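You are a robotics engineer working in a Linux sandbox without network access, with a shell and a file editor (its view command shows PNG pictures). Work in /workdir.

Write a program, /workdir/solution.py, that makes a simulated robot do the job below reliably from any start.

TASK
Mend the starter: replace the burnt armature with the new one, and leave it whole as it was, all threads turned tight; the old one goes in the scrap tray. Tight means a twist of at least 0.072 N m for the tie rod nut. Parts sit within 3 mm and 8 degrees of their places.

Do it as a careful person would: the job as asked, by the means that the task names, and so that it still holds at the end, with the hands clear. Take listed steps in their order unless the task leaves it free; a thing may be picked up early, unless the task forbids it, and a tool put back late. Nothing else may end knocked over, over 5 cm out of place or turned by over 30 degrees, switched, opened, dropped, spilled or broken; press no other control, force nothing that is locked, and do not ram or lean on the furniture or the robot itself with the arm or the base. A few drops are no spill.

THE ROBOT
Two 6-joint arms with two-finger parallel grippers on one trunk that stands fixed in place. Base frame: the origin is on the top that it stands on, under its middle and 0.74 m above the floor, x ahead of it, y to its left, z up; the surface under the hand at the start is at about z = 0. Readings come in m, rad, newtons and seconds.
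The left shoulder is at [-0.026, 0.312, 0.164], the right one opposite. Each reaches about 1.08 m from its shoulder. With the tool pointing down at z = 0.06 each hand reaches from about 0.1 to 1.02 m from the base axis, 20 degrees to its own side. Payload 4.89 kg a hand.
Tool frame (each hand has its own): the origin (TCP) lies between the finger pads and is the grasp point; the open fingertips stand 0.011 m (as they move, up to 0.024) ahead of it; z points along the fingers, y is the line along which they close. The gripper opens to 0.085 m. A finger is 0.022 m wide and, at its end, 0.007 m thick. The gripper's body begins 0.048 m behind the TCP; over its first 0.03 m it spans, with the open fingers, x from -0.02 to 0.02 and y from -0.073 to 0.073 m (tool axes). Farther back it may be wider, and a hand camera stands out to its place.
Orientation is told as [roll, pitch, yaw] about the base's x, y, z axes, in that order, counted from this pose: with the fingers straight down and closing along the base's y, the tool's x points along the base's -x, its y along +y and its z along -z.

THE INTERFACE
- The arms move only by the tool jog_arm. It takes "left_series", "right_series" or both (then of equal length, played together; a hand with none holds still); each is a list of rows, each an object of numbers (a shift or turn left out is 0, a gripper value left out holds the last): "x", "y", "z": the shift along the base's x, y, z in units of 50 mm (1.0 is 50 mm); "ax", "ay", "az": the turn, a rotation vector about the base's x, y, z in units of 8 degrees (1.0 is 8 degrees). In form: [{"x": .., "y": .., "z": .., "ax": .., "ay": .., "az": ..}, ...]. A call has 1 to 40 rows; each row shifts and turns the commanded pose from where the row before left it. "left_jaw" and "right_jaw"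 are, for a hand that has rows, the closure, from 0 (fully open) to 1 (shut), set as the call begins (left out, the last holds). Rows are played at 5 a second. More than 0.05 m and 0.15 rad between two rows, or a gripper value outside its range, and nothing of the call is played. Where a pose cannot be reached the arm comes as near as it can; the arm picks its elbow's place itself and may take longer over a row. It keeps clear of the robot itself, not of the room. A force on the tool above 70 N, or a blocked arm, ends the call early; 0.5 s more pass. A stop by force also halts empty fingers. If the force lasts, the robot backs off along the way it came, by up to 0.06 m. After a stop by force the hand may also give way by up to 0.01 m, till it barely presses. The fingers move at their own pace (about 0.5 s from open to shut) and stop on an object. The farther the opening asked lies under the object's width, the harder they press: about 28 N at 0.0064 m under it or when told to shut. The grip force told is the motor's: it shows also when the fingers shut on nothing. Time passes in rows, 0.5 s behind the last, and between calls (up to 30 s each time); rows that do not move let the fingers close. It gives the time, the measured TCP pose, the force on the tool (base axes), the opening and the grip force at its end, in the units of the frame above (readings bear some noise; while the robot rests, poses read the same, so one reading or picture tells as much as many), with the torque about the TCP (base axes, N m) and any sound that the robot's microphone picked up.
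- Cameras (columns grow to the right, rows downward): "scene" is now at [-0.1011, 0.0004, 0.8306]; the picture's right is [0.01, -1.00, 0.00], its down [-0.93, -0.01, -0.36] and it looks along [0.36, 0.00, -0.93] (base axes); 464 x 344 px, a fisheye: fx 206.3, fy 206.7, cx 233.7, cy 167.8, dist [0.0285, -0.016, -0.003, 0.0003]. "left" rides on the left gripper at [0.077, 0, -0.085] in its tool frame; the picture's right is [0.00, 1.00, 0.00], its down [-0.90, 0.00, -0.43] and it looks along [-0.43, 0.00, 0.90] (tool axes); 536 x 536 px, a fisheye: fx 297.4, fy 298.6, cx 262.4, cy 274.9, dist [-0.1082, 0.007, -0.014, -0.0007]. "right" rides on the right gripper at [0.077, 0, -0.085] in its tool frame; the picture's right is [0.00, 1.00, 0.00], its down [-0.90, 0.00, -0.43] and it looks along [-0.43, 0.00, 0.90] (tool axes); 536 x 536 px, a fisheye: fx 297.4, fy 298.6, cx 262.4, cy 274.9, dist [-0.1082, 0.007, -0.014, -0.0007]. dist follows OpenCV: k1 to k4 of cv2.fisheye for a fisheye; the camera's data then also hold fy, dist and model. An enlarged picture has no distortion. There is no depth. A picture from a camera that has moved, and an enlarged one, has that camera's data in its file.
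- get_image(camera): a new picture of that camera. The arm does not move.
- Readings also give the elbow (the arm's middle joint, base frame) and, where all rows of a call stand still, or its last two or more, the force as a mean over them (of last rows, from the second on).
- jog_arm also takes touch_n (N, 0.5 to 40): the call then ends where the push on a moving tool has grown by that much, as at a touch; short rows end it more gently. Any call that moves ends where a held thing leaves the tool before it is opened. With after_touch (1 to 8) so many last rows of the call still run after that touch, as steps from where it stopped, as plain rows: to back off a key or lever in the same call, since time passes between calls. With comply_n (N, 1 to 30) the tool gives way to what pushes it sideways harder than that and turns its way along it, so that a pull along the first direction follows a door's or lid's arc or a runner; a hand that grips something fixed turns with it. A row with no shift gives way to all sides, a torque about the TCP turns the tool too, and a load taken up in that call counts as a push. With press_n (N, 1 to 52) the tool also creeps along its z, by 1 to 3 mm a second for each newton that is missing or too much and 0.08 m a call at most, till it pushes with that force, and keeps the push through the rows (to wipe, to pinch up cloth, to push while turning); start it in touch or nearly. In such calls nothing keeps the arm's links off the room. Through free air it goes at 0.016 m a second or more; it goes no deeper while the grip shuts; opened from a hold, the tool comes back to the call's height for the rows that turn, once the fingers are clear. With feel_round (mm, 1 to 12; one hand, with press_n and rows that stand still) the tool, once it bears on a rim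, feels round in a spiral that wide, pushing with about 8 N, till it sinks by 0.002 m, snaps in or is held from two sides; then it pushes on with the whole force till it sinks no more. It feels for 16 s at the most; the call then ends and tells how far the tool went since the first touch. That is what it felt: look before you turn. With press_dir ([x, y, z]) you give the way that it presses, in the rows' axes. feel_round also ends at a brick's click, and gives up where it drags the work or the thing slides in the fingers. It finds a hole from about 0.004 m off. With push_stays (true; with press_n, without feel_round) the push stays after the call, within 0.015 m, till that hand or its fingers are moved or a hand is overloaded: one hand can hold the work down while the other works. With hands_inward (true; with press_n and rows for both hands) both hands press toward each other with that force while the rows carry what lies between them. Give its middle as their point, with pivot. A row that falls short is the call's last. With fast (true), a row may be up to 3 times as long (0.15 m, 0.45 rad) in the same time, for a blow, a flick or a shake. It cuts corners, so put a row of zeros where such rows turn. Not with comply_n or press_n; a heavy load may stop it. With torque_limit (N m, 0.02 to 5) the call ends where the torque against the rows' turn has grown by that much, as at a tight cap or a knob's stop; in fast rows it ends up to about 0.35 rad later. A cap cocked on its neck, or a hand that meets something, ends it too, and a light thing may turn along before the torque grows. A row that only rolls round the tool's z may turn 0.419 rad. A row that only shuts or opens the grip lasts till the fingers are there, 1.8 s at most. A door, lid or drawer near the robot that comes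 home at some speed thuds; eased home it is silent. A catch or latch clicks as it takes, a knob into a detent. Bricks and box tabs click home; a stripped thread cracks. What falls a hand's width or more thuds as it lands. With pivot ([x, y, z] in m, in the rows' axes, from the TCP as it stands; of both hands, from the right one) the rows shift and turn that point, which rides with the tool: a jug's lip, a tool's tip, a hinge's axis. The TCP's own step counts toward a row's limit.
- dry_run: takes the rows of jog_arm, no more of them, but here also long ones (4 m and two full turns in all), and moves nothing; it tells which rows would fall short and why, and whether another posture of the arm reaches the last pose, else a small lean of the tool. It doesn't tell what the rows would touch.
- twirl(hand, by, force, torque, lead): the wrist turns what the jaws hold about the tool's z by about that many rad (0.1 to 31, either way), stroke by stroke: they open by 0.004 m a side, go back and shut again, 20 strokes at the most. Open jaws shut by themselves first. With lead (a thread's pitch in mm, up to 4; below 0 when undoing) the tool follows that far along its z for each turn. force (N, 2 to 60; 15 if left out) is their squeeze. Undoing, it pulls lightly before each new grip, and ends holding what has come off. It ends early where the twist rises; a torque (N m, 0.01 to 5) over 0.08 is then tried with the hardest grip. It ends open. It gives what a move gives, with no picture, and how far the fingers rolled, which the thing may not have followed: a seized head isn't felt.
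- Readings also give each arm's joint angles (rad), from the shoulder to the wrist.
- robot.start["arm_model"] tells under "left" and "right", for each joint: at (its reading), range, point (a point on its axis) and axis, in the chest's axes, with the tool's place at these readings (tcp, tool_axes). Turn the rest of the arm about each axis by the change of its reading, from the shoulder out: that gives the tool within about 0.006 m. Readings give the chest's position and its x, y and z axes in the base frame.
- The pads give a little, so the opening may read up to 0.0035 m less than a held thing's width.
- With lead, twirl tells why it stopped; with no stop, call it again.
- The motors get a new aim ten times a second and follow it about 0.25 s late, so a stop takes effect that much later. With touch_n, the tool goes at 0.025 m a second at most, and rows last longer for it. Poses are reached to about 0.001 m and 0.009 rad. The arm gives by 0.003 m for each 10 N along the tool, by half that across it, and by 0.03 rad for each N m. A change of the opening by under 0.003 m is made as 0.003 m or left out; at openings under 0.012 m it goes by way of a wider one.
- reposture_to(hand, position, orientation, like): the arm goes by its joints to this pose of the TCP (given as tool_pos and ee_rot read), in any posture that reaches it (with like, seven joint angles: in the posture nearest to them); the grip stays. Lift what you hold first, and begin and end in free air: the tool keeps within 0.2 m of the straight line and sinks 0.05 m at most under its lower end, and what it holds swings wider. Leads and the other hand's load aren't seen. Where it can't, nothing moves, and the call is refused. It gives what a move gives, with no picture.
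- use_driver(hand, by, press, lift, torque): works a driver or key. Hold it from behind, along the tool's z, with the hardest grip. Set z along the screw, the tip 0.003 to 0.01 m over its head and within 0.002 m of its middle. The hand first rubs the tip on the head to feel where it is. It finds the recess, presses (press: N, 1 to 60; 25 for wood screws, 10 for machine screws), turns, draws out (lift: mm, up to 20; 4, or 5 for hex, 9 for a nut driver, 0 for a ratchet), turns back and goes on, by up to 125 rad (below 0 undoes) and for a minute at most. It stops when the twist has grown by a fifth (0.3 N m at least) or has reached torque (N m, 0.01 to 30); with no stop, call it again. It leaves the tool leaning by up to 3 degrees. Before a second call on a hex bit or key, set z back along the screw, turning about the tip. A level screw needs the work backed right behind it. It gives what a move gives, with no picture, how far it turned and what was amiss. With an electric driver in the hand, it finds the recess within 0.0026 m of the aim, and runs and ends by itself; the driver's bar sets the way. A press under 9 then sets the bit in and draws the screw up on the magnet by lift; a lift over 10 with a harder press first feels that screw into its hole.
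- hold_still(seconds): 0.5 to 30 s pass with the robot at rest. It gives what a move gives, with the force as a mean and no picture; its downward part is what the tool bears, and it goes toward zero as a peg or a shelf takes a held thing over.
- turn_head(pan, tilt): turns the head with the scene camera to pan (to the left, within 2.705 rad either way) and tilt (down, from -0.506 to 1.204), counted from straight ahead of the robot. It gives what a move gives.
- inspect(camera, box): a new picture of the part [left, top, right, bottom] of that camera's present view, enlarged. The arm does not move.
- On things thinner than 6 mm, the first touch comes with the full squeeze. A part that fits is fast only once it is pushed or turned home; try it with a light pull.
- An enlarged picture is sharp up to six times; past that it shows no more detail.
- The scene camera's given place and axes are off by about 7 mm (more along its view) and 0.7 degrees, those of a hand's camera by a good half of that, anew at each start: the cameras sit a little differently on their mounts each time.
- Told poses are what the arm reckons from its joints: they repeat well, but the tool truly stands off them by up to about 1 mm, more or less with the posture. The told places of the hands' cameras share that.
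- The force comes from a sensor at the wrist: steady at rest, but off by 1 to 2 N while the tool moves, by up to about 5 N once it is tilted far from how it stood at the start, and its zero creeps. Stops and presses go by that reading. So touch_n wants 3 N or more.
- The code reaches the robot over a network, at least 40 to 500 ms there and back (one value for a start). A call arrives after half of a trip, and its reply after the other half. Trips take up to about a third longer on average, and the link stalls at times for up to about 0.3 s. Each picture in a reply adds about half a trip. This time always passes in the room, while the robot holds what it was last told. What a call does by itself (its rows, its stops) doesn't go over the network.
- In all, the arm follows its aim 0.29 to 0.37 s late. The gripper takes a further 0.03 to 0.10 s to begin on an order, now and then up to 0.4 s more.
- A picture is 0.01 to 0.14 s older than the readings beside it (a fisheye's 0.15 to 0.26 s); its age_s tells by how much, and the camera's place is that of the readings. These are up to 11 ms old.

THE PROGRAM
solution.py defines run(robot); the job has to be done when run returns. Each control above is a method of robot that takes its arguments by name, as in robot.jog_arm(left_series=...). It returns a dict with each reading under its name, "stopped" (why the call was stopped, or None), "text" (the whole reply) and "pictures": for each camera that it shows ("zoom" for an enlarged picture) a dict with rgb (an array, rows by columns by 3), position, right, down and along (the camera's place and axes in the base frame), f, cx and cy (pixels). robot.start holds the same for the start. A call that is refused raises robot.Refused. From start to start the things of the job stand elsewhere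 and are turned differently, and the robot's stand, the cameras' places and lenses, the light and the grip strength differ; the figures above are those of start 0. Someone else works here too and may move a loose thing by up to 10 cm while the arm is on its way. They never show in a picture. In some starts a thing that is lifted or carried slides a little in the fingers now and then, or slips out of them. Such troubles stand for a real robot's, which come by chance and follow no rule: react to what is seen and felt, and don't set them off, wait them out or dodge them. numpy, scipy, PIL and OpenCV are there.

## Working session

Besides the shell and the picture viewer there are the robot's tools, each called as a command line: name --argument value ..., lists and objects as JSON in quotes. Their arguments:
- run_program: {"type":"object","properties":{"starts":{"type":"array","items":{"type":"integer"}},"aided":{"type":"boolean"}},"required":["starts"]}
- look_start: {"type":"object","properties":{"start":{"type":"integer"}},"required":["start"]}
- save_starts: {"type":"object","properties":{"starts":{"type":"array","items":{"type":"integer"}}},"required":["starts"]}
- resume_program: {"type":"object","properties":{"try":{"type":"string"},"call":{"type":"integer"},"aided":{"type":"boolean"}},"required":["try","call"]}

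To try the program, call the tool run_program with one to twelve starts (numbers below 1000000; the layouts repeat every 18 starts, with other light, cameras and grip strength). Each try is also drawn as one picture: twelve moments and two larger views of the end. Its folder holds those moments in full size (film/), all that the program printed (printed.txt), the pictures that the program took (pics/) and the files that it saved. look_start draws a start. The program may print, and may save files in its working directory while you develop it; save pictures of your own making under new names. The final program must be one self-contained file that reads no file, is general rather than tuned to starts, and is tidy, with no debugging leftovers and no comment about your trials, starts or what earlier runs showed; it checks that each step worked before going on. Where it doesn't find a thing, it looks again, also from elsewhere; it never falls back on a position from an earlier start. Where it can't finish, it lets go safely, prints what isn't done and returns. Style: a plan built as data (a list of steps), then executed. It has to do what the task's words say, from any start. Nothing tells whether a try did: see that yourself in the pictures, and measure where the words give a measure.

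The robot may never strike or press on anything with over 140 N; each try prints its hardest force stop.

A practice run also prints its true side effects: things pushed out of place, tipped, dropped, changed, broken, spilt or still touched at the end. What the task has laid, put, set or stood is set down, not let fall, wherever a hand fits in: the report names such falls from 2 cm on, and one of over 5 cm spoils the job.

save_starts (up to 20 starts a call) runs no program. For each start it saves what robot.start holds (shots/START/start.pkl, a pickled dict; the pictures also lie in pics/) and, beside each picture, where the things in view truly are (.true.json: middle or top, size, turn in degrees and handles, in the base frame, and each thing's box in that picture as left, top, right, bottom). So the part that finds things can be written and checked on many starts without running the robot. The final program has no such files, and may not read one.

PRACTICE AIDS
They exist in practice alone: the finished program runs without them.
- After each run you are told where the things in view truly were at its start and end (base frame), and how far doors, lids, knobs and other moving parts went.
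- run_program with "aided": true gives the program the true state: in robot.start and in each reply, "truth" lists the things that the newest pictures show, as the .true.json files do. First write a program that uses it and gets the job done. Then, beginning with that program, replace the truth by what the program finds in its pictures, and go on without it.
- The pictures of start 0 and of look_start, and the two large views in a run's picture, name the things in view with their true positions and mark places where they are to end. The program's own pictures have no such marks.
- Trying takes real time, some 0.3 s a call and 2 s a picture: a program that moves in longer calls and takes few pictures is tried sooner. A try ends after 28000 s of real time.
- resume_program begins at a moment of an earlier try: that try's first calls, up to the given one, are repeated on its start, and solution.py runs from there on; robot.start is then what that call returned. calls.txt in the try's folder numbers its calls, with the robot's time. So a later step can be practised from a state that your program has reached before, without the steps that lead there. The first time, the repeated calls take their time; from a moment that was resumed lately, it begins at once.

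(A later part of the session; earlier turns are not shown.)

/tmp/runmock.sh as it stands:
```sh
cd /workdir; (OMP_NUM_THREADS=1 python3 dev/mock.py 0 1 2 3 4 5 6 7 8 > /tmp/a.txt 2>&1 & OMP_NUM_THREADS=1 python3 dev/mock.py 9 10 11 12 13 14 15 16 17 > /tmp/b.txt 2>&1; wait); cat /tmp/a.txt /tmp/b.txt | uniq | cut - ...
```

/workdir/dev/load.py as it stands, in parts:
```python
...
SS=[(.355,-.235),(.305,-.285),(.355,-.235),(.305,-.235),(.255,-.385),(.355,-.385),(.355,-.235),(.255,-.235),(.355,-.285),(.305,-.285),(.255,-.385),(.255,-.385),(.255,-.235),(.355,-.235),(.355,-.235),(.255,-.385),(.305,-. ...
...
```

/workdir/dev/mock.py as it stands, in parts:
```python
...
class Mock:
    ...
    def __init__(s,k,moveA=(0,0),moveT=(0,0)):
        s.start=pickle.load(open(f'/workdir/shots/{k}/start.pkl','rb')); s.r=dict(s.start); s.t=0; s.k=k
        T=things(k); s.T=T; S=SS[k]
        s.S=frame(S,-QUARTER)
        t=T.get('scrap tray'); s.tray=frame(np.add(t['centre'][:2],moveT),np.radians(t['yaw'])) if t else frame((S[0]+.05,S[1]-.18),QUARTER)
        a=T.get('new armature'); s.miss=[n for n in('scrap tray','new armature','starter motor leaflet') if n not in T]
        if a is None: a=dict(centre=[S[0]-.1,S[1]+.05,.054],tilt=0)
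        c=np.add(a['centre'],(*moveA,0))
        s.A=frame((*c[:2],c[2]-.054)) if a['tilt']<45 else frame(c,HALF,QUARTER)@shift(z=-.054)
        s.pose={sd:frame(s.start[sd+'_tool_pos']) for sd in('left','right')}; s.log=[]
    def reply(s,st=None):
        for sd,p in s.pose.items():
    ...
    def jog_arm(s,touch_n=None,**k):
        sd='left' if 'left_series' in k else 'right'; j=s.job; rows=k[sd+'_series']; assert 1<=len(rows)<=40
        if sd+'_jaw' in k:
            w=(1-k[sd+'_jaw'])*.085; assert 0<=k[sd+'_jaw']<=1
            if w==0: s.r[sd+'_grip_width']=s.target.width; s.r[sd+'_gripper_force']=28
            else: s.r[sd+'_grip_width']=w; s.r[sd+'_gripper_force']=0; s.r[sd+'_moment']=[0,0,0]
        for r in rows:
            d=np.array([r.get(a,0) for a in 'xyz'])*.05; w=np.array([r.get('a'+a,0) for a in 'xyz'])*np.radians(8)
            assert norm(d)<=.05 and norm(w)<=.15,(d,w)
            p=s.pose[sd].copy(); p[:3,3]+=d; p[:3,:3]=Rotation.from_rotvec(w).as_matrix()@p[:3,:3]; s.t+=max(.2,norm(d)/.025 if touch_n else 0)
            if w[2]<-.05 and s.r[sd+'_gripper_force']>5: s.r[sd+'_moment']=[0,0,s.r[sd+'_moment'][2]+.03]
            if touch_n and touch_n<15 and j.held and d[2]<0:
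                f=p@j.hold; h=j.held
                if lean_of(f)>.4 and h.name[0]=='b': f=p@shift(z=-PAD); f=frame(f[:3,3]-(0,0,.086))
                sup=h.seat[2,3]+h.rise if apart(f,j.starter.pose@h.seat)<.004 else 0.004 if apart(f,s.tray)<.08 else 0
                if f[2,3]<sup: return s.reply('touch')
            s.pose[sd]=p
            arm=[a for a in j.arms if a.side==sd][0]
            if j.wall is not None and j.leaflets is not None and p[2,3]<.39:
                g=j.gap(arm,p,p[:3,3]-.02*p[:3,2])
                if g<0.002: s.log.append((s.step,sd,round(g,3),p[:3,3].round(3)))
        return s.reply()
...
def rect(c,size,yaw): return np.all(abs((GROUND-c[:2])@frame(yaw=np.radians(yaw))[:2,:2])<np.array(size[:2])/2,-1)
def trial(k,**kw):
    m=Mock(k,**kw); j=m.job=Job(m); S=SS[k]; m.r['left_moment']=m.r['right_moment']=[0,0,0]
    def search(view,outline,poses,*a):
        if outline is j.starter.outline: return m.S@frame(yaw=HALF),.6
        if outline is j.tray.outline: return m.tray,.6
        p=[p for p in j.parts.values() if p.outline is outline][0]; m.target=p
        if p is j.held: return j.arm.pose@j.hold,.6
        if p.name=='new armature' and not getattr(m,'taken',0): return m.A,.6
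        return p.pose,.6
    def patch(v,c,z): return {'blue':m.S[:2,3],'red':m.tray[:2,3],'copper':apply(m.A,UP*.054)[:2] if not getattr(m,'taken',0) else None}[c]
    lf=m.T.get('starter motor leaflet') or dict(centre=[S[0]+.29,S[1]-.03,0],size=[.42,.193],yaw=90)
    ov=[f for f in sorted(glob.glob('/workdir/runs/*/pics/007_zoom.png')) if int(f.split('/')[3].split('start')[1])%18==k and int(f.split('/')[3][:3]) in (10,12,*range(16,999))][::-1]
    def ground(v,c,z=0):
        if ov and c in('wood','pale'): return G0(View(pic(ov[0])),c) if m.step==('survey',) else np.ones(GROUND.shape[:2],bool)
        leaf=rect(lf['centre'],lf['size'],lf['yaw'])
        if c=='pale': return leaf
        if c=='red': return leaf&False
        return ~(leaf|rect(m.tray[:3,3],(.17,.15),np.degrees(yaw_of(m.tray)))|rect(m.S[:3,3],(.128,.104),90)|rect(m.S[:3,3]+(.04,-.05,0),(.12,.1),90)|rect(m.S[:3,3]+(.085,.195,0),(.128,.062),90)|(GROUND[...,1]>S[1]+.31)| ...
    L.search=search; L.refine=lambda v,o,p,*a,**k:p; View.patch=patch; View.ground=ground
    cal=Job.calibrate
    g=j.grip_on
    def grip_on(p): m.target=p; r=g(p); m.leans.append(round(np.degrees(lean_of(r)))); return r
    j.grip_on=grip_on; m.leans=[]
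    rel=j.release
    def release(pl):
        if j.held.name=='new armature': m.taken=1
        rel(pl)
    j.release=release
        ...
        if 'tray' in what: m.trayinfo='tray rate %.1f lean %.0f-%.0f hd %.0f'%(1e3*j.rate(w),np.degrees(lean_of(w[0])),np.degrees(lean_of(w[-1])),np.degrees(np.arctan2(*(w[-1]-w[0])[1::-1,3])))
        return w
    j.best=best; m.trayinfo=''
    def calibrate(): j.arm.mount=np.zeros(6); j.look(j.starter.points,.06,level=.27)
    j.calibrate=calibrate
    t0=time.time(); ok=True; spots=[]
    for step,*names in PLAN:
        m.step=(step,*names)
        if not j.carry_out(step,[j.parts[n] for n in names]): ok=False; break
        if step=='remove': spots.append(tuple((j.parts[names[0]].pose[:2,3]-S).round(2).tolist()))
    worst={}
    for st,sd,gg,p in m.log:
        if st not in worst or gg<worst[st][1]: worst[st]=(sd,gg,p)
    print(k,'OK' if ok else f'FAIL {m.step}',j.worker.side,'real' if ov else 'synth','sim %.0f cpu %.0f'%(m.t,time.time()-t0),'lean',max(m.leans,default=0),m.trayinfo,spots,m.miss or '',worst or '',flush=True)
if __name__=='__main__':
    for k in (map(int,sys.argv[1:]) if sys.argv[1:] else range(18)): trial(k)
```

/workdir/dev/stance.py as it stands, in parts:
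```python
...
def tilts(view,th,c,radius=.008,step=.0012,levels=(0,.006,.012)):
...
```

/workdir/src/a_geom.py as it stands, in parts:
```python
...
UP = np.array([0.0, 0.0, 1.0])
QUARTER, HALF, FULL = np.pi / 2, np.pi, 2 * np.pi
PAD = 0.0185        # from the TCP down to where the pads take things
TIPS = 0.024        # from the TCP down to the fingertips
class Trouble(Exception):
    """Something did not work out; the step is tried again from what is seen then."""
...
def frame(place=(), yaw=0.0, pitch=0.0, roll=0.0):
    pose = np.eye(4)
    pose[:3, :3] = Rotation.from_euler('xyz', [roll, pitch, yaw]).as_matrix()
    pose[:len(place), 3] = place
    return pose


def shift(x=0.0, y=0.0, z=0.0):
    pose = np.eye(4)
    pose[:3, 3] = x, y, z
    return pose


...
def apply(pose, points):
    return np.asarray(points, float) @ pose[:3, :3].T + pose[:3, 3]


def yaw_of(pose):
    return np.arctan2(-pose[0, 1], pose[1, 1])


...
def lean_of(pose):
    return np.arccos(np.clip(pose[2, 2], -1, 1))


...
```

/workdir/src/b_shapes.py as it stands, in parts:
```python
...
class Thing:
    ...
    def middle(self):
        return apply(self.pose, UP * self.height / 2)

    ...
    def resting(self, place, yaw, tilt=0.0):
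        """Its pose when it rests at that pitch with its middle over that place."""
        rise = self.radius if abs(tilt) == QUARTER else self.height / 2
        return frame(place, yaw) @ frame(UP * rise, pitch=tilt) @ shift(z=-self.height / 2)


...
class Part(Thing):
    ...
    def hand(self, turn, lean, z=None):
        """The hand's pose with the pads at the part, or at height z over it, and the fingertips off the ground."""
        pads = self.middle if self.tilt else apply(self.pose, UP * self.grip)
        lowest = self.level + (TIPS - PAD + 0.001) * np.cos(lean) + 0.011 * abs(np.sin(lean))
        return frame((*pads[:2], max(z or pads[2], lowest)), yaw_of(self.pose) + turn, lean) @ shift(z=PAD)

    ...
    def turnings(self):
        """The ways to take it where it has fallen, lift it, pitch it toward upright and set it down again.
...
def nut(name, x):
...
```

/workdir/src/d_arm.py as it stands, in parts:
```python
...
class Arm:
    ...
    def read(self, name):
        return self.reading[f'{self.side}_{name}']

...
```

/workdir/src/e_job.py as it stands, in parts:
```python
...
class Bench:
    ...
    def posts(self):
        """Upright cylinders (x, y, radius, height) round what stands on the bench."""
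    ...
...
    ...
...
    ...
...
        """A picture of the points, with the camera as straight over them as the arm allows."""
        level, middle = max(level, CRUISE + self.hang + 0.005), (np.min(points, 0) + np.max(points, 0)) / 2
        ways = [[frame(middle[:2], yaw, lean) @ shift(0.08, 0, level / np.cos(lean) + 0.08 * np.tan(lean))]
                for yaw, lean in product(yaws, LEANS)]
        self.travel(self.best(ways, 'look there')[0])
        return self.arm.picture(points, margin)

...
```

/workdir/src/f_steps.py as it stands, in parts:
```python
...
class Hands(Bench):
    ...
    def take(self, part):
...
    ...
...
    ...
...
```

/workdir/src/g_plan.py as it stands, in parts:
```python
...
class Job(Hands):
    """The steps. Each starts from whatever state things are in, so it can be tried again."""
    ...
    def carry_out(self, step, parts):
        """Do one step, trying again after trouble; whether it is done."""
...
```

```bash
        x, y, z = points.T[..., None]
        before = 0.9 * (self.leaflets[:, 0] + 0.5 * z - x)
        return np.hypot(before.clip(0), y - self.leaflets[:, 1]).min(1, initial=1.0)

    def gap(self, arm, pose, posts, at):
        """The least gap round the arm, up to ROOM; the hand may come close to the posts `at` its work."""
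        links = arm.links(pose)
        if links is None or abs(arm.wrist_turn(pose)) > 2.85:
            return -1.0
        hand, forearm = np.c_[apply(pose, HAND_BALLS[:, :3]), HAND_BALLS[:, 3]], np.vstack(links[3:])
        # The arm stays over the small things that lie about, and over taller ones away from the work.
        for balls, clutter in (hand[-3:], 0.022), (forearm, 0.05):
            away = norm(balls[:, :2] - self.starter.pose[:2, 3], axis=1) + balls[:, 3] > 0.5
            if np.any(balls[:, 2] - balls[:, 3] < np.where(away, 0.2, clutter)):
                return -1.0
        others = (norm(posts[:, :2] - at[:2], axis=1) > posts[:, 2] + 0.012) | (posts[:, 3] > at[2] + 0.05)
        resting = self.other(arm).resting_links
        gaps = [ROOM, between(hand, np.vstack([*links[:2], arm.pedestal, resting])) - SELF_GAP,
                between(forearm, resting) - SELF_GAP]
        for balls, things in ((links.reshape(-1, 4), posts), (hand, posts[others])):
            x, y, z, radius = balls.T[..., None]
            beside = np.hypot(x - things[:, 0], y - things[:, 1]) - things[:, 2]
            gaps += [np.min(np.hypot(beside.clip(0), (z - things[:, 3]).clip(0)) - radius, initial=ROOM),
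                     np.min(y - radius - self.wall), np.min(self.to_leaflets(balls[:, :3]) - balls[:, 3])]
        return min(gaps)

    def above(self, pose, hang=0.0):
        """The pose raised until what hangs from the hand is at cruising height."""
        return self.arm.within_reach(shift(z=max(0.0, CRUISE + max(hang, self.hang) - pose[2, 3])) @ pose)

    def room(self, way, posts, hang=0.0):
        """The least gap round the arm in some poses in a row, and on its way there."""
        arm, at, room = self.arm, apply(way[0], -PAD * UP), ROOM
        for pose in way:
            room = min(room, self.gap(arm, pose, posts, at))
            if room < NO_ROOM:
                return room
        top = self.above(way[0], hang)
        down, across = (top, *arm.line(top, way[0], 0.06, 1.0)), arm.line(self.above(arm.pose), top, 0.1, 1.0)
        return min(room, *(self.gap(arm, pose, posts, at) for pose in down),
                   *(self.gap(arm, pose, posts, at) + ROOM / 2 for pose in across))

    def passable(self, way, hang=0.0):
        """Whether the robot itself agrees to some poses in a row, and to the way there."""
        stops = way[::-1][::1 + len(way) // 6][::-1]
        return self.arm.can_go(self.above(self.arm.pose), self.above(way[0], hang), way[0], *stops)

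    def best(self, ways, what, hang=0.0, enough=np.inf):
        """The first passable way with enough room; else the best by room, then by an upright hand and an easy wrist."""
        posts, rated = self.posts(), []
        for way in ways:
            room = self.room(way, posts, hang)
            if room > enough:
                if self.passable(way, hang):
                    return way
            elif room > NO_ROOM:
                strain = 0.012 * np.mean([lean_of(pose) for pose in way]) + 0.0004 * abs(self.arm.wrist_turn(way[0]))
                rated.append((strain - room, way))
        for _, way in sorted(rated, key=lambda pair: pair[0])[:20]:
            if self.passable(way, hang):
                return way
        raise Cramped(f'the {self.arm.side} arm has no room to {what}')

    def travel(self, goal, opening=None):
        """Up, across at cruising height and down to the goal."""
        for stop, jaws in (self.above(self.arm.pose), None), (self.above(goal), opening), (goal, None):
            if jaws or not np.allclose(stop[:3, 3], self.arm.pose[:3, 3], atol=0.002) \\
                    or not np.allclose(stop, self.arm.pose, atol=0.02):
                self.arm.go(stop, opening=jaws, stride=0.03 if self.held else 0.04)

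    def use(self, arm):
        """Send the arm that is out to rest and bring out this one, or none."""
        if self.arm not in (arm, None):
            for stop in self.above(self.arm.pose, 0.12), *self.arm.way_to_rest:
                self.arm.go(stop)
        if arm not in (self.arm, None):
            for stop in arm.way_to_rest[-2::-1]:
                arm.go(stop)
        self.arm = arm
        if arm and arm.mount is None:
            self.calibrate()

    # -- looking

    def overview(self):
        """The bench from the head camera, with both arms out of the way."""
        arm = self.arm
        self.use(None)
        self.robot.turn_head(pan=next(self.pans), tilt=1.1)
        whole = View(self.robot.get_image(camera='scene')['pictures']['scene'])
        area = np.array(list(product((0.05, 0.6), (-0.72, 0.1), [0])))
        view = View(self.robot.inspect(camera='scene', box=whole.frame_round(area))['pictures']['zoom'])
        self.use(arm)
        return view

    def look(self, points, margin, level=0.0, yaws=YAWS):
        """A picture of the points, with the camera as straight over them as the arm allows."""
        level, middle = max(level, CRUISE + self.hang + 0.005), (np.min(points, 0) + np.max(points, 0)) / 2
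        ways = [[frame(middle[:2], yaw, lean) @ shift(0.08, 0, level / np.cos(lean) + 0.08 * np.tan(lean))]
                for yaw, lean in product(yaws, LEANS)]
        self.travel(self.best(ways, 'look there')[0])
        return self.arm.picture(points, margin)

    def spot(self, view, thing, within=np.inf):
        """Place a thing roughly by its colour, within that distance of where it was; whether it shows."""
        near = norm(GROUND - thing.middle[:2], axis=-1) < within
        middle = view.patch(thing.colour, {'blue': 0.01, 'red': 0.025, 'copper': 0.055}[thing.colour], near)
        if middle is not None:
            thing.pose, thing.lost = frame(middle, yaw_of(thing.pose)), True
        return middle is not None

    def stances(self, thing, place, step, tilt=0.0):
        """All the ways in which the thing may rest at that place and pitch."""
        if tilt == QUARTER:
            yaws = np.arange(0, FULL, 3 * step / thing.height)
        elif thing.period:
            count = 2 + int(thing.period * thing.radius / step / 1.5)
            yaws = yaw_of(thing.pose) + np.linspace(-0.5, 0.5, count) * thing.period
        else:
            yaws = [yaw_of(self.arm.pose)]
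        return [thing.resting(place, yaw, tilt) for yaw in yaws]

    def vacant(self, places, thing, decoys):
        """Which of the places are not known to be taken by something that the thing could be mistaken for."""
        taken = [(decoy, 0.006) for decoy in decoys]
        for other in self.parts.values():
            if other is not thing and thing.tilts and (other.threaded or other.place != 'starter'):
                middle = apply(self.starter.pose, other.seat[:3, 3]) if other.place == 'starter' else other.middle
                taken.append((middle, min(thing.reach, other.reach)))
        return np.all([self.to_leaflets(np.c_[places, np.zeros(len(places))]) > 0.01,
                       *(norm(places - middle[:2], axis=1) > radius for middle, radius in taken)], 0)

    def identify(self, view, thing, sites, step, decoys=()):
        """The thing's likeliest pose, any way up, round any of the sites (place, radius); and its score."""
        found = [search(view, thing.outline, self.stances(thing, place, step, tilt), radius, step,
                        lambda slides: self.vacant(place[:2] + slides, thing, decoys))
                 for (place, radius), tilt in product(sites, (0.0, *thing.tilts))]
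        seen = [(pose, score) for pose, score in found if score > SURE] or found
        return max(seen, key=lambda each: (each[1] - SURE) * view.edges(thing.outline, each[0])[0].sum())

    def match(self, view, thing, pose, radius, lifts=(0.0,), turn=0.06):
        """The pose near the given one at which the thing's outline fits the picture, and its score."""
        if not thing.period and lean_of(pose) < 1:
            turns = [yaw_of(self.arm.pose) - yaw_of(pose)]
        else:
            turns = spread(turn, 0.001 / thing.radius if thing.period else 0.02)
        middle = shift(*apply(pose, UP * thing.height / 2))
        poses = [middle @ frame(UP * lift, yaw) @ inv(middle) @ pose for yaw, lift in product(turns, lifts)]
        return search(view, thing.outline, poses, radius, 0.0007)

    def hunt(self, thing, attempt, decoys):
        """A wide look for a thing round where it was; later attempts look from elsewhere. Whether it shows."""
        perches = thing.perches if norm(thing.middle[:2] - self.starter.pose[:2, 3]) < 0.06 else ()
        centre, radius = thing.middle * (1, 1, 0), 0.07 if attempt == 1 else 0.16
        if attempt > 3:
            centre[:2] += 0.14 * around(4)[attempt % 4]
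        try:
            view = self.look([centre], 0.13, level=0.27)
        except Cramped:
            if attempt <= 3:
                raise
            return False
        if thing.colour and attempt != 2 and self.spot(view, thing, 0.2 if attempt <= 3 else np.inf):
            centre, radius = thing.middle * (1, 1, 0), 0.05
        sites = [(centre, radius), *((apply(self.starter.pose, UP * z), 0.05) for z in perches)]
        thing.pose, score = self.identify(view, thing, sites, np.clip(thing.reach / 12, 0.001, 0.003), decoys)
        return score > SURE

    def examine(self, thing, yaws):
        """A close look at where the thing is thought to be: the score, the pose and the picture."""
        if thing.lost and thing.tilts:
            view = self.look([thing.middle], thing.reach + 0.012, yaws=yaws)
            sites = [(np.r_[thing.middle[:2], thing.level + lift], 0.008) for lift in (0, 0.006, 0.012)]
            pose, _ = self.identify(view, thing, sites, 0.0012)
        else:
            view, pose = self.look(thing.points, 0.016, yaws=yaws), thing.pose
        pose, score = self.match(view, thing, pose, 0.008, turn=min(0.05 + 0.004 / thing.radius, 0.55))
        level = (0, 0.002, 0.002, 0.05, 0, 0) if replace(thing, pose=pose).lying else (0.002, 0.002, 0, 0, 0, 0.05)
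        return score, refine([view], thing.outline, pose, level), view

    def find(self, thing):
        """See from above exactly where a thing is, and which way up; the picture."""
        self.starter.outline = self.starter_outline()
        last, decoys, sightings = thing.pose, [], [(0.0, None, None)]
        for attempt in range(int(thing.lost), 8):
            if attempt == 3 and thing.colour and not self.held and self.spot(self.overview(), thing):
                last = thing.pose
            if not attempt or self.hunt(thing, attempt, decoys):
                sightings.append(self.examine(thing, yaw_of(thing.pose) + (YAWS[::4] if thing is self.starter else YAWS)))
                if sightings[-1][0] > (CLEAR if thing.tilts else SURE):
                    break
                decoys += [thing.middle] * bool(attempt)
            thing.pose, thing.lost = last, True
        score, pose, view = max(sightings, key=lambda each: each[0])
        if score < SURE:
            raise Trouble(f'the {thing.name} is not to be seen')
        thing.pose, thing.lost = pose, False
        return view

'''+cal.replace("if self.gap(arm, pose) > 0.005 and self.passable([pose])","if self.room([pose], self.posts()) > 0.005 and self.passable([pose])"))
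E
cat > src/f_steps.py <<'E'


# ---------------------------------------------------------------- handling the parts

HOVER = 0.035       # how far over a grip the hand stops for a last look
TRAY_FLOOR = 0.004


class Hands(Bench):
    """Taking, carrying and putting down."""

    def choose(self, part, ways):
        """The best of the ways to take the part, at a yaw that has not failed if there is one."""
        fresh = [way for way in ways if all(abs(wrap(yaw_of(way[0]) - snag, HALF)) > 0.3 for snag in part.snags)]
        with suppress(Cramped):
            return self.best(fresh * bool(part.snags), '', part.hang)
        return self.best(ways, f'take the {part.name}', part.hang)

    def sight(self, part, ways=Part.grips):
        """Bring the open jaws over a part and see exactly how it sits."""
        seated = part.place == 'starter'
        views = [self.find(self.starter if seated else part)]
        if seated:
            part.pose = self.starter.pose @ part.seat
        self.travel(shift(z=HOVER) @ self.choose(part, ways(part))[0], part.span + part.play)
        if seated and not part.threaded:
            return
        views.append(self.arm.picture(part.points, 0.016))
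        radius, lifts = (0.0, np.arange(-0.001, 0.015, 0.0007)) if seated else (0.002, spread(0.014, 0.001))
        turn = part.period / 2 if part.threaded and not part.lying else 0.06
        pose, score = self.match(views[1], part, part.pose, radius, lifts, turn)
        if score < SURE:
            part.place, part.lost = 'loose', True
            raise Trouble(f'the {part.name} is no longer there')
        if seated:
            part.pose = refine(views[1:], part.outline, pose, (0, 0, 0.001, 0, 0, 0.1))
            return
        turns = (0.05, 0, 0) if part.lying else (0, 0, 0.05 * bool(part.period))
        part.pose = refine(views, part.outline, pose, (0.002,) * 3 + turns)
        if part.level < 0.004:
            part.pose = shift(z=-part.level) @ part.pose

    def straddle(self, part, ways=Part.grips):
        """Lower the open jaws round the part that was just sighted; the way that they go on."""
        arm, way = self.arm, self.choose(part, ways(part))
        grip, hover = way[0], shift(z=HOVER) @ way[0]
        if not np.allclose(hover, arm.pose, atol=0.6):
            self.travel(hover)
        arm.line_up(hover, -PAD * UP)
        touched = arm.move(arm.at_height(grip[2, 3]), stride=0.003, touch_n=5)
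        short = (arm.pose - grip)[2, 3]
        if short > (0.014 if part.tilt else 0.004):
            part.snags += (yaw_of(grip),)
            raise Trouble(f'the fingers met something on their way to the {part.name}')
        arm.line_up(shift(z=short + 0.0015) @ grip if touched or short > 0.0015 else grip, -PAD * UP)
        return way

    def unscrew(self, nut):
        """Turn a nut until it comes off its rod and stays in the jaws."""
        for _ in range(6):
            self.sight(nut)
            self.straddle(nut)
            self.arm.do('twirl', hand=self.arm.side, by=-31, force=20, torque=1.0, lead=-1.0)
            if self.arm.holding:
                nut.pose[2, 3] = self.arm.pose[2, 3] - PAD - nut.grip
                return
        raise Trouble(f'the {nut.name} does not come off')

    def grasp(self, part, z):
        """Close the jaws on the part between them, note how it sits there, and lift the hand to height z."""
        arm, place = self.arm, part.place
        arm.jaws(0 if part.threaded else part.span - 0.003 - 0.001 * part.weight)
        if not (arm.holding and -0.0035 < arm.read('grip_width') - part.span < 0.1 * part.span):
            part.place, part.lost, part.snags = 'loose', True, (*part.snags, yaw_of(arm.pose))
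            raise Trouble(f'the jaws missed the {part.name}')
        start = arm.pose
        hold = inv(start) @ part.pose
        pitch = frame(pitch=pitch_of(hold))
        yaw = yaw_of(pitch.T @ hold)
        yaw = yaw - part.period * round(wrap(yaw, HALF) / part.period) if part.period >= QUARTER else 0
        self.hold = shift(hold[0, 3], 0, hold[2, 3]) @ pitch @ frame(yaw=yaw)
        self.held, part.place, part.pose, part.snags = part, 'hand', start @ self.hold, ()
        if arm.move(arm.within_reach(arm.at_height(z)), stride=0.004, touch_n=5 + part.weight) and arm.holding:
            arm.move(start, stride=0.002, touch_n=5 + part.weight)
            self.release(place)
            part.lost, part.perches = True, ()
            raise Trouble(f'the {part.name} sticks')
        self.check_grip()

    def take(self, part):
        """Get the part into the jaws, whichever way up it is, and lift it clear."""
        if part.threaded and part.place == 'starter':
            self.unscrew(part)
        else:
            self.sight(part)
            self.straddle(part)
        self.grasp(part, max(CRUISE + part.hang, self.arm.pose[2, 3] + 0.01))

    def check_grip(self):
        if not self.arm.holding:
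            raise Trouble(f'the {self.held.name} has left the jaws')

    def check_hold(self):
        """See whether the held part has slid or turned in the jaws."""
        arm, part = self.arm, self.held
        pads, outline = arm.pose @ shift(z=-PAD), moved(part.outline, shift(z=PAD) @ self.hold)
        view = arm.picture(apply(pads, outline[:, :3]), 0.016)
        self.check_grip()
        turn = 0.3 if part.period >= QUARTER else 0.0
        slips = [[shift(x, 0, z) for x, z in product(spread(0.005, 0.001), np.arange(-0.01, 0.0035, 0.001))],
                 [frame(pitch=angle) for angle in spread(0.2, 0.02)], [frame(yaw=angle) for angle in spread(turn, 0.02)]]
        found = pads
        for moves in slips * 2:
            found, _ = search(view, outline, [found @ move for move in moves], 0, 0.001)
        found = refine([view], outline, found, (0.002, 0.001, 0.002, 0, 0.03, turn / 6))
        (shown, before, _), (_, after, _) = (view.edges(outline, pose) for pose in (pads, found))
        moved_by = norm(after - before, axis=1)[shown].max(initial=0) * view.pixel(pads[:3, 3])
        old, new = (search(view, outline, [pose], 0, 0.001)[1] for pose in (pads, found))
        if moved_by > 0.001 and new > max(SURE, 1.1 * old):
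            self.hold = inv(arm.pose) @ found @ shift(z=PAD) @ self.hold

    def lower(self, goal):
        """Bring the held part straight down till it bears; how far over the goal the hand is then."""
        arm = self.arm
        stopped = arm.move(arm.at_height(goal[2, 3] - 0.014), stride=0.001, touch_n=4 + self.held.weight)
        self.check_grip()
        if not stopped:
            raise Trouble(f'nothing bears the {self.held.name}')
        return (arm.pose - goal)[2, 3]

    def leave(self, place):
        """Note that the held part is out of the jaws, under where it was."""
        part = self.held
        part.pose = self.arm.pose @ self.hold
        part.pose, part.place, self.held = part.resting(part.middle[:2], yaw_of(part.pose), part.tilt), place, None

    def release(self, place):
        """Open the jaws where the part has come to rest, and rise."""
        self.leave(place)
        self.arm.jaws(self.arm.read('grip_width') + 0.014)
        self.arm.go(self.above(self.arm.pose), stride=0.01)

    def descend(self, pose, gap):
        """Carry the held part to that gap over the pose, feeling for anything in the way."""
        arm, part = self.arm, self.held
        self.travel(self.above(pose @ inv(self.hold)))
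        self.check_hold()
        goal = shift(z=gap) @ pose @ inv(self.hold)
        arm.line_up(self.above(goal), self.hold[:3, 3])
        if arm.move(arm.at_height(goal[2, 3]), stride=0.004, touch_n=4 + part.weight):
            self.check_grip()
            raise Trouble(f'the {part.name} met something on its way down')

    def put_down(self, site, place):
        """Put the held part on a site, the same way up as it was; the site's yaw is the hand's."""
        part = self.held
        pose = site @ part.resting((0, 0), yaw_of(self.hold), part.tilt)
        self.descend(pose, 0.02)
        if self.lower(pose @ inv(self.hold)) > 0.012:
            raise Trouble(f'something is under the {part.name}')
        self.release(place)

    def ways_down(self, part, site):
        """The ways to put a part on a site and, if it has fallen, to go on and turn it there."""
        hold = self.hold if part is self.held else shift(z=-PAD - part.grip)
        there = replace(part, pose=site @ part.resting((0, 0), yaw_of(hold), part.tilt))
        return [[there.pose @ inv(hold), *rest] for rest in (there.turnings() if part.tilt else [[]])]

    def bare_site(self, part):
        """Where a part can be put: on bare bench between the arms, leaving the wide places free."""
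        middle, loose = self.starter.pose[:2, 3] * (0.9, 0.6), self.parts_in('loose')
        turns = YAWS[[0, 1, 7, 2, 6, 3, 5, 4]] if part.tilt else YAWS[[0, 2, 6, 4]]
        for margin in np.linspace(0.015, 0.005, 8):
            need = max(part.reach if part.lying else part.radius, (part.span + part.play) / 2, 0.018) + margin
            room = distance_transform_edt(self.wood) * CELL
            for other in self.starter, *loose:
                room = np.minimum(room, norm(GROUND - other.middle[:2], axis=-1) - max(other.radius, other.height / 2))
            spots, room = (table[::3, ::3][room[::3, ::3] > need] for table in (GROUND, room))
            crowding = sum((0.14 - norm(spots - other.middle[:2], axis=1)).clip(0) for other in loose if other.colour)
            spots = spots[np.argsort(norm(spots - middle, axis=1) + 3 * room + 3 * crowding)[:200]]
            sites = (frame(spot, self.arm.swing(frame(spot)) + turn) for spot, turn in product(spots, turns))
            with suppress(Cramped):
                way = self.best((way for site in sites for way in self.ways_down(part, site)), '', part.hang, 0.7 * ROOM)
                under = apply(way[0] @ self.hold, UP * part.height / 2) if part is self.held else way[0][:3, 3]
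                site = frame(under[:2], yaw_of(way[0]))
                view = self.look([site[:3, 3]], 0.1, yaws=yaw_of(site) + YAWS)
                for other in loose:
                    if other.colour:
                        self.spot(view, other, 0.13)
                distance = norm(GROUND - site[:2, 3], axis=-1)
                if view.ground('wood')[distance < need - 0.005].mean() > 0.975 and self.room(way, self.posts()) > NO_ROOM:
                    return site
                self.wood &= distance > 0.006
        raise Cramped(f'the {self.arm.side} arm finds no bare spot for the {part.name}')

    def set_aside(self, part):
        """Put a part on bare bench, from wherever it is."""
        if part.place == 'loose':
            self.take(part)
        site = self.bare_site(part)
        if part.place == 'starter':
            self.take(part)
        self.put_down(site, 'loose')

    def turn_over(self, part):
        """Give a fallen part one turn toward upright, where it lies."""
        self.sight(part, Part.turnings)
        _, lifted, turned, end = self.straddle(part, Part.turnings)
        self.grasp(part, lifted[2, 3])
        self.arm.go(turned, stride=0.01)
        self.lower(end)
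        self.release('loose')
        part.lost = True

    def stand_up(self, part):
        """Turn a loose part until it is the right way up, moving it to where there is room for that."""
        for _ in range(6):
            self.find(part)
            if not part.tilt:
                return
            try:
                self.turn_over(part)
            except Cramped:
                self.set_aside(part)
        raise Trouble(f'the {part.name} does not stand up')

    def starter_has_moved(self):
        """Whether the end of the base plate that shows beside the hand is off its known place."""
        pose = self.starter.pose
        near = BASE_PLATE[BASE_PLATE[:, 0] * (pose[:3, 0] @ self.arm.pose[:3, 0]) < 0]
        found, score = search(self.arm.picture(apply(pose, near[:, :3])), near, [pose], 0.008, 0.0007)
        return score < SURE or apart(found, pose) > 0.002

    def insert(self):
        """Put the held part on its seat, feeling round a little where it does not go in at once."""
        arm, part, starter = self.arm, self.held, self.starter
        ways = [[starter.pose @ part.seat @ frame(yaw=turn) @ inv(self.hold)] for turn in (0, HALF)]
        goal = self.best(ways, f'put the {part.name} on', enough=ROOM / 2 if part.period >= QUARTER else np.inf)[0]
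        seat, gap = inv(starter.pose) @ goal @ self.hold, part.entry - part.seat[2, 3]
        self.travel(self.above(goal))
        if self.starter_has_moved():
            self.find(starter)
        self.descend(starter.pose @ seat, gap)
        for offset in ((0, 0), *(0.0009 * around(6)), *(0.0018 * around(8))):
            goal = shift(*offset) @ starter.pose @ seat @ inv(self.hold)
            arm.line_up(shift(z=gap) @ goal, self.hold[:3, 3])
            if self.lower(goal) < part.rise + 0.002:
                return self.release('starter')
            arm.go(arm.at_height(goal[2, 3] + gap), stride=0.004)
            self.check_hold()
        raise Trouble(f'the {part.name} does not go home')

    def lay_in_tray(self):
        """Put the held armature in the tray on its side; if it is upright, lower it about its foot."""
        arm, part = self.arm, self.held
        self.find(self.tray)
        if part.lying:
            sites = [self.tray.pose @ frame(UP * TRAY_FLOOR, turn) for turn in (0, HALF)]
            hand = self.best([self.ways_down(part, site)[0][:1] for site in sites], 'reach into the tray')[0]
            return self.put_down(frame(sites[0][:3, 3], yaw_of(hand)), 'tray')
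        slant = np.radians(np.linspace(14, 87, 24))
        heights = np.maximum(part.grip * np.cos(slant) + 0.004 * np.sin(slant),
                             (part.grip - 0.0325) * np.cos(slant) + part.radius * np.sin(slant)) + TRAY_FLOOR + 0.0015
        runs = part.grip * (np.sin(slant.clip(0, np.radians(62))) - np.sin(slant[0])) - 0.012
        ways = [[self.tray.pose @ frame(yaw=heading) @ frame((run, 0, height), facing, lean * np.cos(facing)) @ shift(z=PAD)
                 for run, height, lean in zip(runs, heights, np.radians(np.linspace(*leans, len(slant))))]
                for heading in np.add.outer((0, HALF), spread(0.5, 0.25)).ravel()
                for facing, *leans in product((0, HALF), (30, 42), (0, 12, 24, 36))]
        way = self.best(ways, 'reach into the tray')
        self.travel(shift(z=0.06) @ way[0])
        arm.move(shift(z=0.012) @ way[0], stride=0.004, touch_n=5)
        if not arm.move(shift(z=-0.03) @ way[0], stride=0.001, touch_n=3) or not arm.holding:
            raise Trouble(f'the {part.name} did not meet the floor of the tray')
        pads = apply(arm.pose, -PAD * UP)[2]
        way = [shift(z=min(0.0, pads - height)) @ pose for pose, height in zip(way, heights)]
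        if arm.move(*way, stride=0.003, touch_n=15) and arm.pose[2, 3] > way[-1][2, 3] + 0.008:
            raise Trouble(f'the {part.name} does not lie down')
        self.release('tray')
        part.pose = part.resting(self.tray.pose[:3, 3], yaw_of(part.pose), QUARTER)
E
python3 - <<'E'
def sub(f,a,b):
    s=open(f).read(); assert s.count(a)==1,(f,a,s.count(a)); open(f,'w').write(s.replace(a,b))
f='/workdir/src/g_plan.py'
sub(f,'''the job

class Job''','''the job

TIGHT = 0.12        # N m; well over the 0.072 asked for, and less than the jaws can hold


class Job''')
sub(f,'''(self.tray, *self.loose) if not self.spot(view, thing)]
        for thing in hidden:
            thing.pose = self.starter.pose
''','''(self.tray, *self.parts_in('loose')) if not self.spot(view, thing)]
        for thing in hidden:
            thing.pose, thing.lost = self.starter.pose, True
''')
sub(f,'''        if not self.spot(view, self.starter):''','''        self.starter.pose = frame(yaw=QUARTER)
        if not self.spot(view, self.starter):''')
sub(f,'self.gap(arm, pose @ frame(yaw=turn), pose[:3, 3]) for turn in (0, HALF)) for pose in work)))','self.gap(arm, pose @ frame(yaw=turn), self.posts(), pose[:3, 3]) for turn in (0, HALF)) for pose in work)))')
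s=open(f).read(); a=s.index('    def remove(self'); b=s.index('    def run_down')
s=s[:a]+'''    def locate(self, part):
        """Find a loose part; a nut may turn out to be on its rod after all."""
        if part.place == 'loose':
            self.find(part)
            if part.threaded and apart(part.pose, self.starter.pose @ part.seat) < 0.003:
                part.place = 'starter'

    def remove(self, part):
        """Take a part off the starter and put it on the bench."""
        self.locate(part)
        if part.place == 'starter' or apart(part.pose, self.starter.pose) < self.starter.radius:
            self.set_aside(part)
            self.find(part)

    def scrap(self, part):
        """Lay a part in the scrap tray, and see that it is there."""
        if part.place != 'tray':
            self.find(self.tray)
            self.take(part)
            self.lay_in_tray()
        view = self.find(self.tray)
        inside = np.all(abs((GROUND - self.tray.pose[:2, 3]) @ self.tray.pose[:2, :2]) < (0.064, 0.049), -1)
        if np.sum(inside & ~view.ground('red', TRAY_FLOOR + part.radius)) * CELL ** 2 < 2 * part.radius ** 2:
            part.place, part.lost = 'loose', True
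            raise Trouble(f'the {part.name} is not in the tray')

    def fit(self, part):
        """Put a part on its seat in the starter; a flat one has to show there straight."""
        self.locate(part)
        if part.place != 'starter':
            if part.tilt:
                self.stand_up(part)
            self.find(self.starter)
            self.take(part)
            if part.tilt:
                raise Trouble(f'the {part.name} has fallen over')
            self.insert()
        if part.period >= QUARTER:
            view = self.find(self.starter)
            seat = self.starter.pose @ part.seat
            part.pose, score = self.match(view, part, seat, 0.006, turn=QUARTER / 2)
            if score < SURE or apart(part.pose, seat) > 0.0025 or abs(wrap(yaw_of(part.pose) - yaw_of(seat))) > 0.1:
                part.place = 'loose'
                raise Trouble(f'the {part.name} is off its seat')

'''+s[b:]
a=s.index('    def recover(self'); b=s.index('PLAN = [')
s=s[:a]+'''    def recover(self):
        """Get the hand up out of the work and empty: note a part that has left the jaws, or put it down."""
        arm, part = self.arm, self.held
        arm.do('hold_still', seconds=1)
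        if part and not arm.holding:
            self.leave('loose')
            part.lost = True
        if not self.held:
            arm.jaws(arm.read('grip_width') + 0.01)
        arm.go(self.above(arm.pose), stride=0.01)
        if self.held:
            self.set_aside(part)

    def carry_out(self, step, parts):
        """Do one step, trying again after trouble; whether it is done."""
        trouble = None
        for _ in range(8):
            try:
                if not trouble:
                    self.use(self.worker)
                elif self.arm:
                    self.recover()
                    self.use(self.other(self.arm) if isinstance(trouble, Cramped) else self.arm)
                getattr(self, step)(*parts)
                return True
            except (Trouble, self.robot.Refused) as error:
                trouble = error
                print(f'{step}: {error}')
        return False

    def give_up(self):
        """Put down what is held and take the hand clear."""
        for action in self.recover, self.withdraw:
            with suppress(Trouble, self.robot.Refused):
                if self.arm:
                    action()


'''+s[b:]
s=s.replace('job.let_go()','job.give_up()').replace("not self.gripping(nut):","not arm.holding:").replace("arm.jaws(nut.opening)","arm.jaws(nut.width + nut.play)")
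open(f,'w').write(s)
f='/workdir/src/z_debug.py'
sub(f,"if t.outline is o), '?')","if t.outline is o), 'held ' + j.held.name if j.held else '?')")
sub(f,"""    _log('   search', _name(outline)""","""    if _sys._getframe(1).f_code.co_name == 'check_hold' or (_sys._getframe(1).f_code.co_name == '<listcomp>' and score < .3 and radius < .01): return pose, score
    _log('   search', _name(outline)""")
sub(f,"('hold ' + _p(inv(_J[0].arm.pose) @ new))","('slip ' + _p(shift(z=PAD) @ inv(_J[0].arm.pose) @ new))")
sub(f,"def print(*a)","""_check = Job.check_hold
def _check_hold(self):
    old = self.hold; _check(self)
    if old is not self.hold: _log('   HOLD', _p(old), '->', _p(self.hold))
Job.check_hold = _check_hold
def print(*a)""")
E
bash build.sh; python3 -m pyflakes solution.py 2>/dev/null | head
```

```text
1441 solution.py
```

```bash
cd /workdir; python3 - <<'E'
def sub(f,a,b):
    s=open(f).read(); assert s.count(a)==1,(f,a,s.count(a)); open(f,'w').write(s.replace(a,b))
f='src/f_steps.py'
sub(f,"return self.best(fresh * bool(part.snags), '', part.hang)","return self.best(fresh, '', part.hang)")
s=open(f).read(); a=s.index('    def put_down'); b=s.index('    def bare_site')
s=s[:a]+'''    def on_site(self, part, site):
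        """The part's pose on a site, the same way up as it was; the site's yaw is that of the hand."""
        return site @ part.resting((0, 0), yaw_of(self.hold), part.tilt)

    def put_down(self, site, place):
        pose = self.on_site(self.held, site)
        self.descend(pose, 0.02)
        if self.lower(pose @ inv(self.hold)) > 0.012:
            raise Trouble(f'something is under the {self.held.name}')
        self.release(place)

    def ways_down(self, part, site):
        """The ways to put a part on a site and, if it has fallen, to go on and turn it there."""
        there = replace(part, pose=self.on_site(part, site))
        return [[there.pose @ inv(self.hold), *rest] for rest in (there.turnings() if part.tilt else [[]])]

'''+s[b:]
open(f,'w').write(s)
sub(f,'''                under = apply(way[0] @ self.hold, UP * part.height / 2) if part is self.held else way[0][:3, 3]
                site = frame(under[:2], yaw_of(way[0]))
''','''                site = frame(apply(way[0] @ self.hold, UP * part.height / 2)[:2], yaw_of(way[0]))
''')
sub(f,'''        """Put a part on bare bench, from wherever it is."""
        if part.place == 'loose':
            self.take(part)
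''','''        """Put a part on bare bench; for one that is on the starter, the site is found before it is taken."""
        if part.place == 'loose':
            self.take(part)
        if part.place == 'starter':
            self.hold = shift(z=-part.hang)
''')
sub(f,'''            hand = self.best([self.ways_down(part, site)[0][:1] for site in sites], 'reach into the tray')[0]
            return self.put_down(frame(sites[0][:3, 3], yaw_of(hand)), 'tray')
''','''            way = self.best([[self.on_site(part, site) @ inv(self.hold)] for site in sites], 'reach into the tray')
            return self.put_down(frame(sites[0][:3, 3], yaw_of(way[0])), 'tray')
''')
f='dev/mock.py'; s=open(f).read()
s=s.replace("""            if w==0: s.r[sd+'_grip_width']=s.target.width; s.r[sd+'_gripper_force']=28
""","""            if w<s.target.span and not any(rows): s.r[sd+'_grip_width']=s.target.span; s.r[sd+'_gripper_force']=28
""")
s=s.replace("""                if lean_of(f)>.4 and h.name[0]=='b': f=p@shift(z=-PAD); f=frame(f[:3,3]-(0,0,.086))
""","""                if lean_of(f)>.4 and s.step[0]=='scrap' and not h.tilt: f=p@shift(z=-PAD); f=frame(f[:3,3]-(0,0,.086))
                elif lean_of(f)>.4 or h.tilt: q=replace(h,pose=f); f=frame((*q.middle[:2],min(q.level,apply(p,[[.011,0,-TIPS],[-.011,0,-TIPS]])[:,2].min())))
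""")
s=s.replace("g=j.gap(arm,p,p[:3,3]-.02*p[:3,2])","g=j.gap(arm,p,j.posts(),p[:3,3]-.02*p[:3,2])")
s=s.replace("s.log=[]\n","s.log=[]; s.target=nut('x',0)\n")
a=s.index("def trial(k"); b=s.index("    lf=m.T.get")
s=s[:a]+'''def trial(k,upset=None,seed=0,**kw):
    rng=np.random.default_rng(seed*100+k)
    m=Mock(k,**kw); j=m.job=Job(m); S=SS[k]; m.r['left_moment']=m.r['right_moment']=[0,0,0]; true={'new armature':m.A}
    def search(view,outline,poses,*a):
        if outline is j.starter.outline: return m.S@frame(yaw=HALF),.6
        if outline is j.tray.outline: return m.tray,.6
        p=[p for p in j.parts.values() if p.outline is outline][0]; m.target=p
        if p.place=='starter': return j.starter.pose@p.seat,.6
        return true[p.name],.6
    def patch(v,c,z,al): return {'blue':m.S[:2,3],'red':m.tray[:2,3],'copper':apply(true['new armature'],UP*.054)[:2] if j.parts['new armature'].place=='loose' else None}[c]
'''+s[b:]
a=s.index("    cal=Job.calibrate"); b=s.index("    def calibrate()")
s=s[:a]+'''    g=j.choose
    def choose(p,w): m.target=p; r=g(p,w); m.leans.append(round(np.degrees(lean_of(r[0])))); return r
    j.choose=choose; m.leans=[]; j.check_hold=lambda:None; j.starter_has_moved=lambda:False; m.ev=[]
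    rel=j.release
    def release(pl):
        p=j.held; f=j.arm.pose@j.hold; t=p.tilt; rel(pl)
        if p.period>=QUARTER and p.lying: p.pose=p.resting(p.middle[:2],yaw_of(p.pose))
        if p.lying and p.tilt<0: p.pose=p.resting(p.middle[:2],yaw_of(p.pose)+HALF,QUARTER)
        true[p.name]=p.pose
        if t: m.ev.append(p.name[:3]+('T' if abs(t)!=abs(p.tilt) else 'M')+j.arm.side[0])
    j.release=release
    bst=j.best
    def best(ways,what,*a,**k):
        w=bst(ways,what,*a,**k)
        if 'tray' in what: m.trayinfo='tray room %.1f lean %.0f-%.0f'%(1e3*j.room(w,j.posts()),np.degrees(lean_of(w[0])),np.degrees(lean_of(w[-1])))
        return w
    j.best=best; m.trayinfo=''
'''+s[b:]
s=s.replace("def calibrate(): j.arm.mount=np.zeros(6); j.look(j.starter.points,.06,level=.27)","def calibrate(): j.arm.mount=np.zeros(6); j.starter.lost=False; j.look(j.starter.points,.06,level=.27)")
s=s.replace("        if not j.carry_out(step","""        if upset and step in('fit','run_down') and not (names[0]=='new armature' and m.A[2,3]>.003):
            p=j.parts[names[0]]; q=replace(p,pose=true[p.name]); true[p.name]=p.resting(q.middle[:2]+rng.normal(0,.005,2),rng.uniform(-3,3),p.tilts[-1]); p.lost=True
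        if not j.carry_out(step""")
s=s.replace("m.trayinfo,spots,","m.trayinfo,' '.join(m.ev) if upset else spots,")
s=s.replace("else range(18)): trial(k)","else range(18)): trial(k,os.environ.get('UPSET'),int(os.environ.get('UPSET',0)))")
open(f,'w').write(s)
E
time bash /tmp/runmock.sh
```

```text
0 OK left real sim 1387 cpu 8 lean 0 tray room 20.0 lean 30-0 [(-0.03, 0.11), (-0.07, 0.13), (-0.14, 0.12), (-0.01, 0.17)]  
1 OK left real sim 1374 cpu 8 lean 0 tray room 20.0 lean 30-0 [(-0.03, 0.11), (-0.05, 0.14), (-0.12, 0.13), (-0.04, 0.2)]  
2 OK left real sim 1383 cpu 8 lean 10 tray room 20.0 lean 30-0 [(-0.02, 0.11), (-0.05, 0.13), (-0.12, 0.08), (0.01, 0.17)]  
3 OK left real sim 1368 cpu 9 lean 10 tray room 20.0 lean 30-0 [(0.07, 0.09), (0.1, 0.07), (-0.14, 0.02), (-0.2, 0.11)]  
4 OK left real sim 1490 cpu 8 lean 10 tray room 17.7 lean 42-24 [(-0.05, 0.1), (-0.08, 0.14), (-0.08, 0.21), (-0.16, 0.15)]  
5 OK right real sim 1408 cpu 9 lean 30 tray room 20.0 lean 30-0 [(-0.05, 0.1), (-0.04, 0.15), (-0.04, 0.22), (-0.13, 0.16)] ['starter motor leaflet'] 
6 OK left real sim 1388 cpu 8 lean 0 tray room 20.0 lean 30-0 [(0.06, 0.09), (-0.1, -0.01), (-0.02, 0.25), (-0.16, -0.0)]  
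7 OK left real sim 1363 cpu 8 lean 0 tray room 20.0 lean 30-0 [(-0.02, 0.11), (-0.05, 0.13), (-0.05, 0.2), (-0.14, 0.14)]  
8 OK left real sim 1414 cpu 8 lean 45 tray room 20.0 lean 30-0 [(-0.1, 0.02), (-0.14, 0.05), (-0.16, 0.12), (0.1, 0.08)]  {('fit', 'new armature'): ('left', np.float64(-0.014), array([ 0.35, -0.14,  0.07]))}
9 OK left real sim 1374 cpu 8 lean 0 tray room 20.0 lean 30-0 [(-0.03, 0.11), (-0.05, 0.14), (-0.12, 0.13), (-0.04, 0.2)] ['scrap tray'] 
10 OK left real sim 1500 cpu 8 lean 0 tray room 20.0 lean 42-24 [(0.03, 0.26), (-0.02, 0.26), (-0.09, 0.23), (-0.12, 0.14)]  
11 OK left real sim 1493 cpu 8 lean 10 tray room 11.5 lean 42-24 [(0.02, 0.14), (-0.08, 0.09), (-0.15, 0.14), (0.13, 0.08)]  
12 OK left real sim 1352 cpu 8 lean 10 tray room 20.0 lean 30-0 [(0.01, 0.11), (-0.02, 0.14), (-0.02, 0.21), (0.13, 0.05)]  
13 OK left synth sim 1375 cpu 8 lean 0 tray room 20.0 lean 30-0 [(-0.1, 0.02), (-0.13, 0.06), (-0.14, 0.13), (0.11, 0.06)]  
14 OK left synth sim 1375 cpu 9 lean 0 tray room 20.0 lean 30-0 [(0.02, 0.11), (-0.01, 0.14), (-0.08, 0.17), (0.11, 0.06)]  
15 OK left real sim 1485 cpu 8 lean 10 tray room 20.0 lean 30-12 [(-0.03, 0.11), (-0.03, 0.16), (-0.1, 0.15), (-0.02, 0.22)]  
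16 OK right real sim 1433 cpu 9 lean 0 tray room 20.0 lean 30-0 [(-0.03, 0.28), (-0.06, 0.26), (-0.14, 0.25), (-0.23, 0.28)] ['starter motor leaflet'] {('fit', 'brush plate'): ('right', np.float64(-0.008), array([ 0.22, -0.34,  0.18]))}
17 OK left synth sim 1360 cpu 8 lean 0 tray room 20.0 lean 30-0 [(-0.02, 0.11), (-0.05, 0.13), (-0.12, 0.12), (-0.04, 0.19)]  
real	1m14.960s
user	2m26.637s
sys	0m0.359s
```

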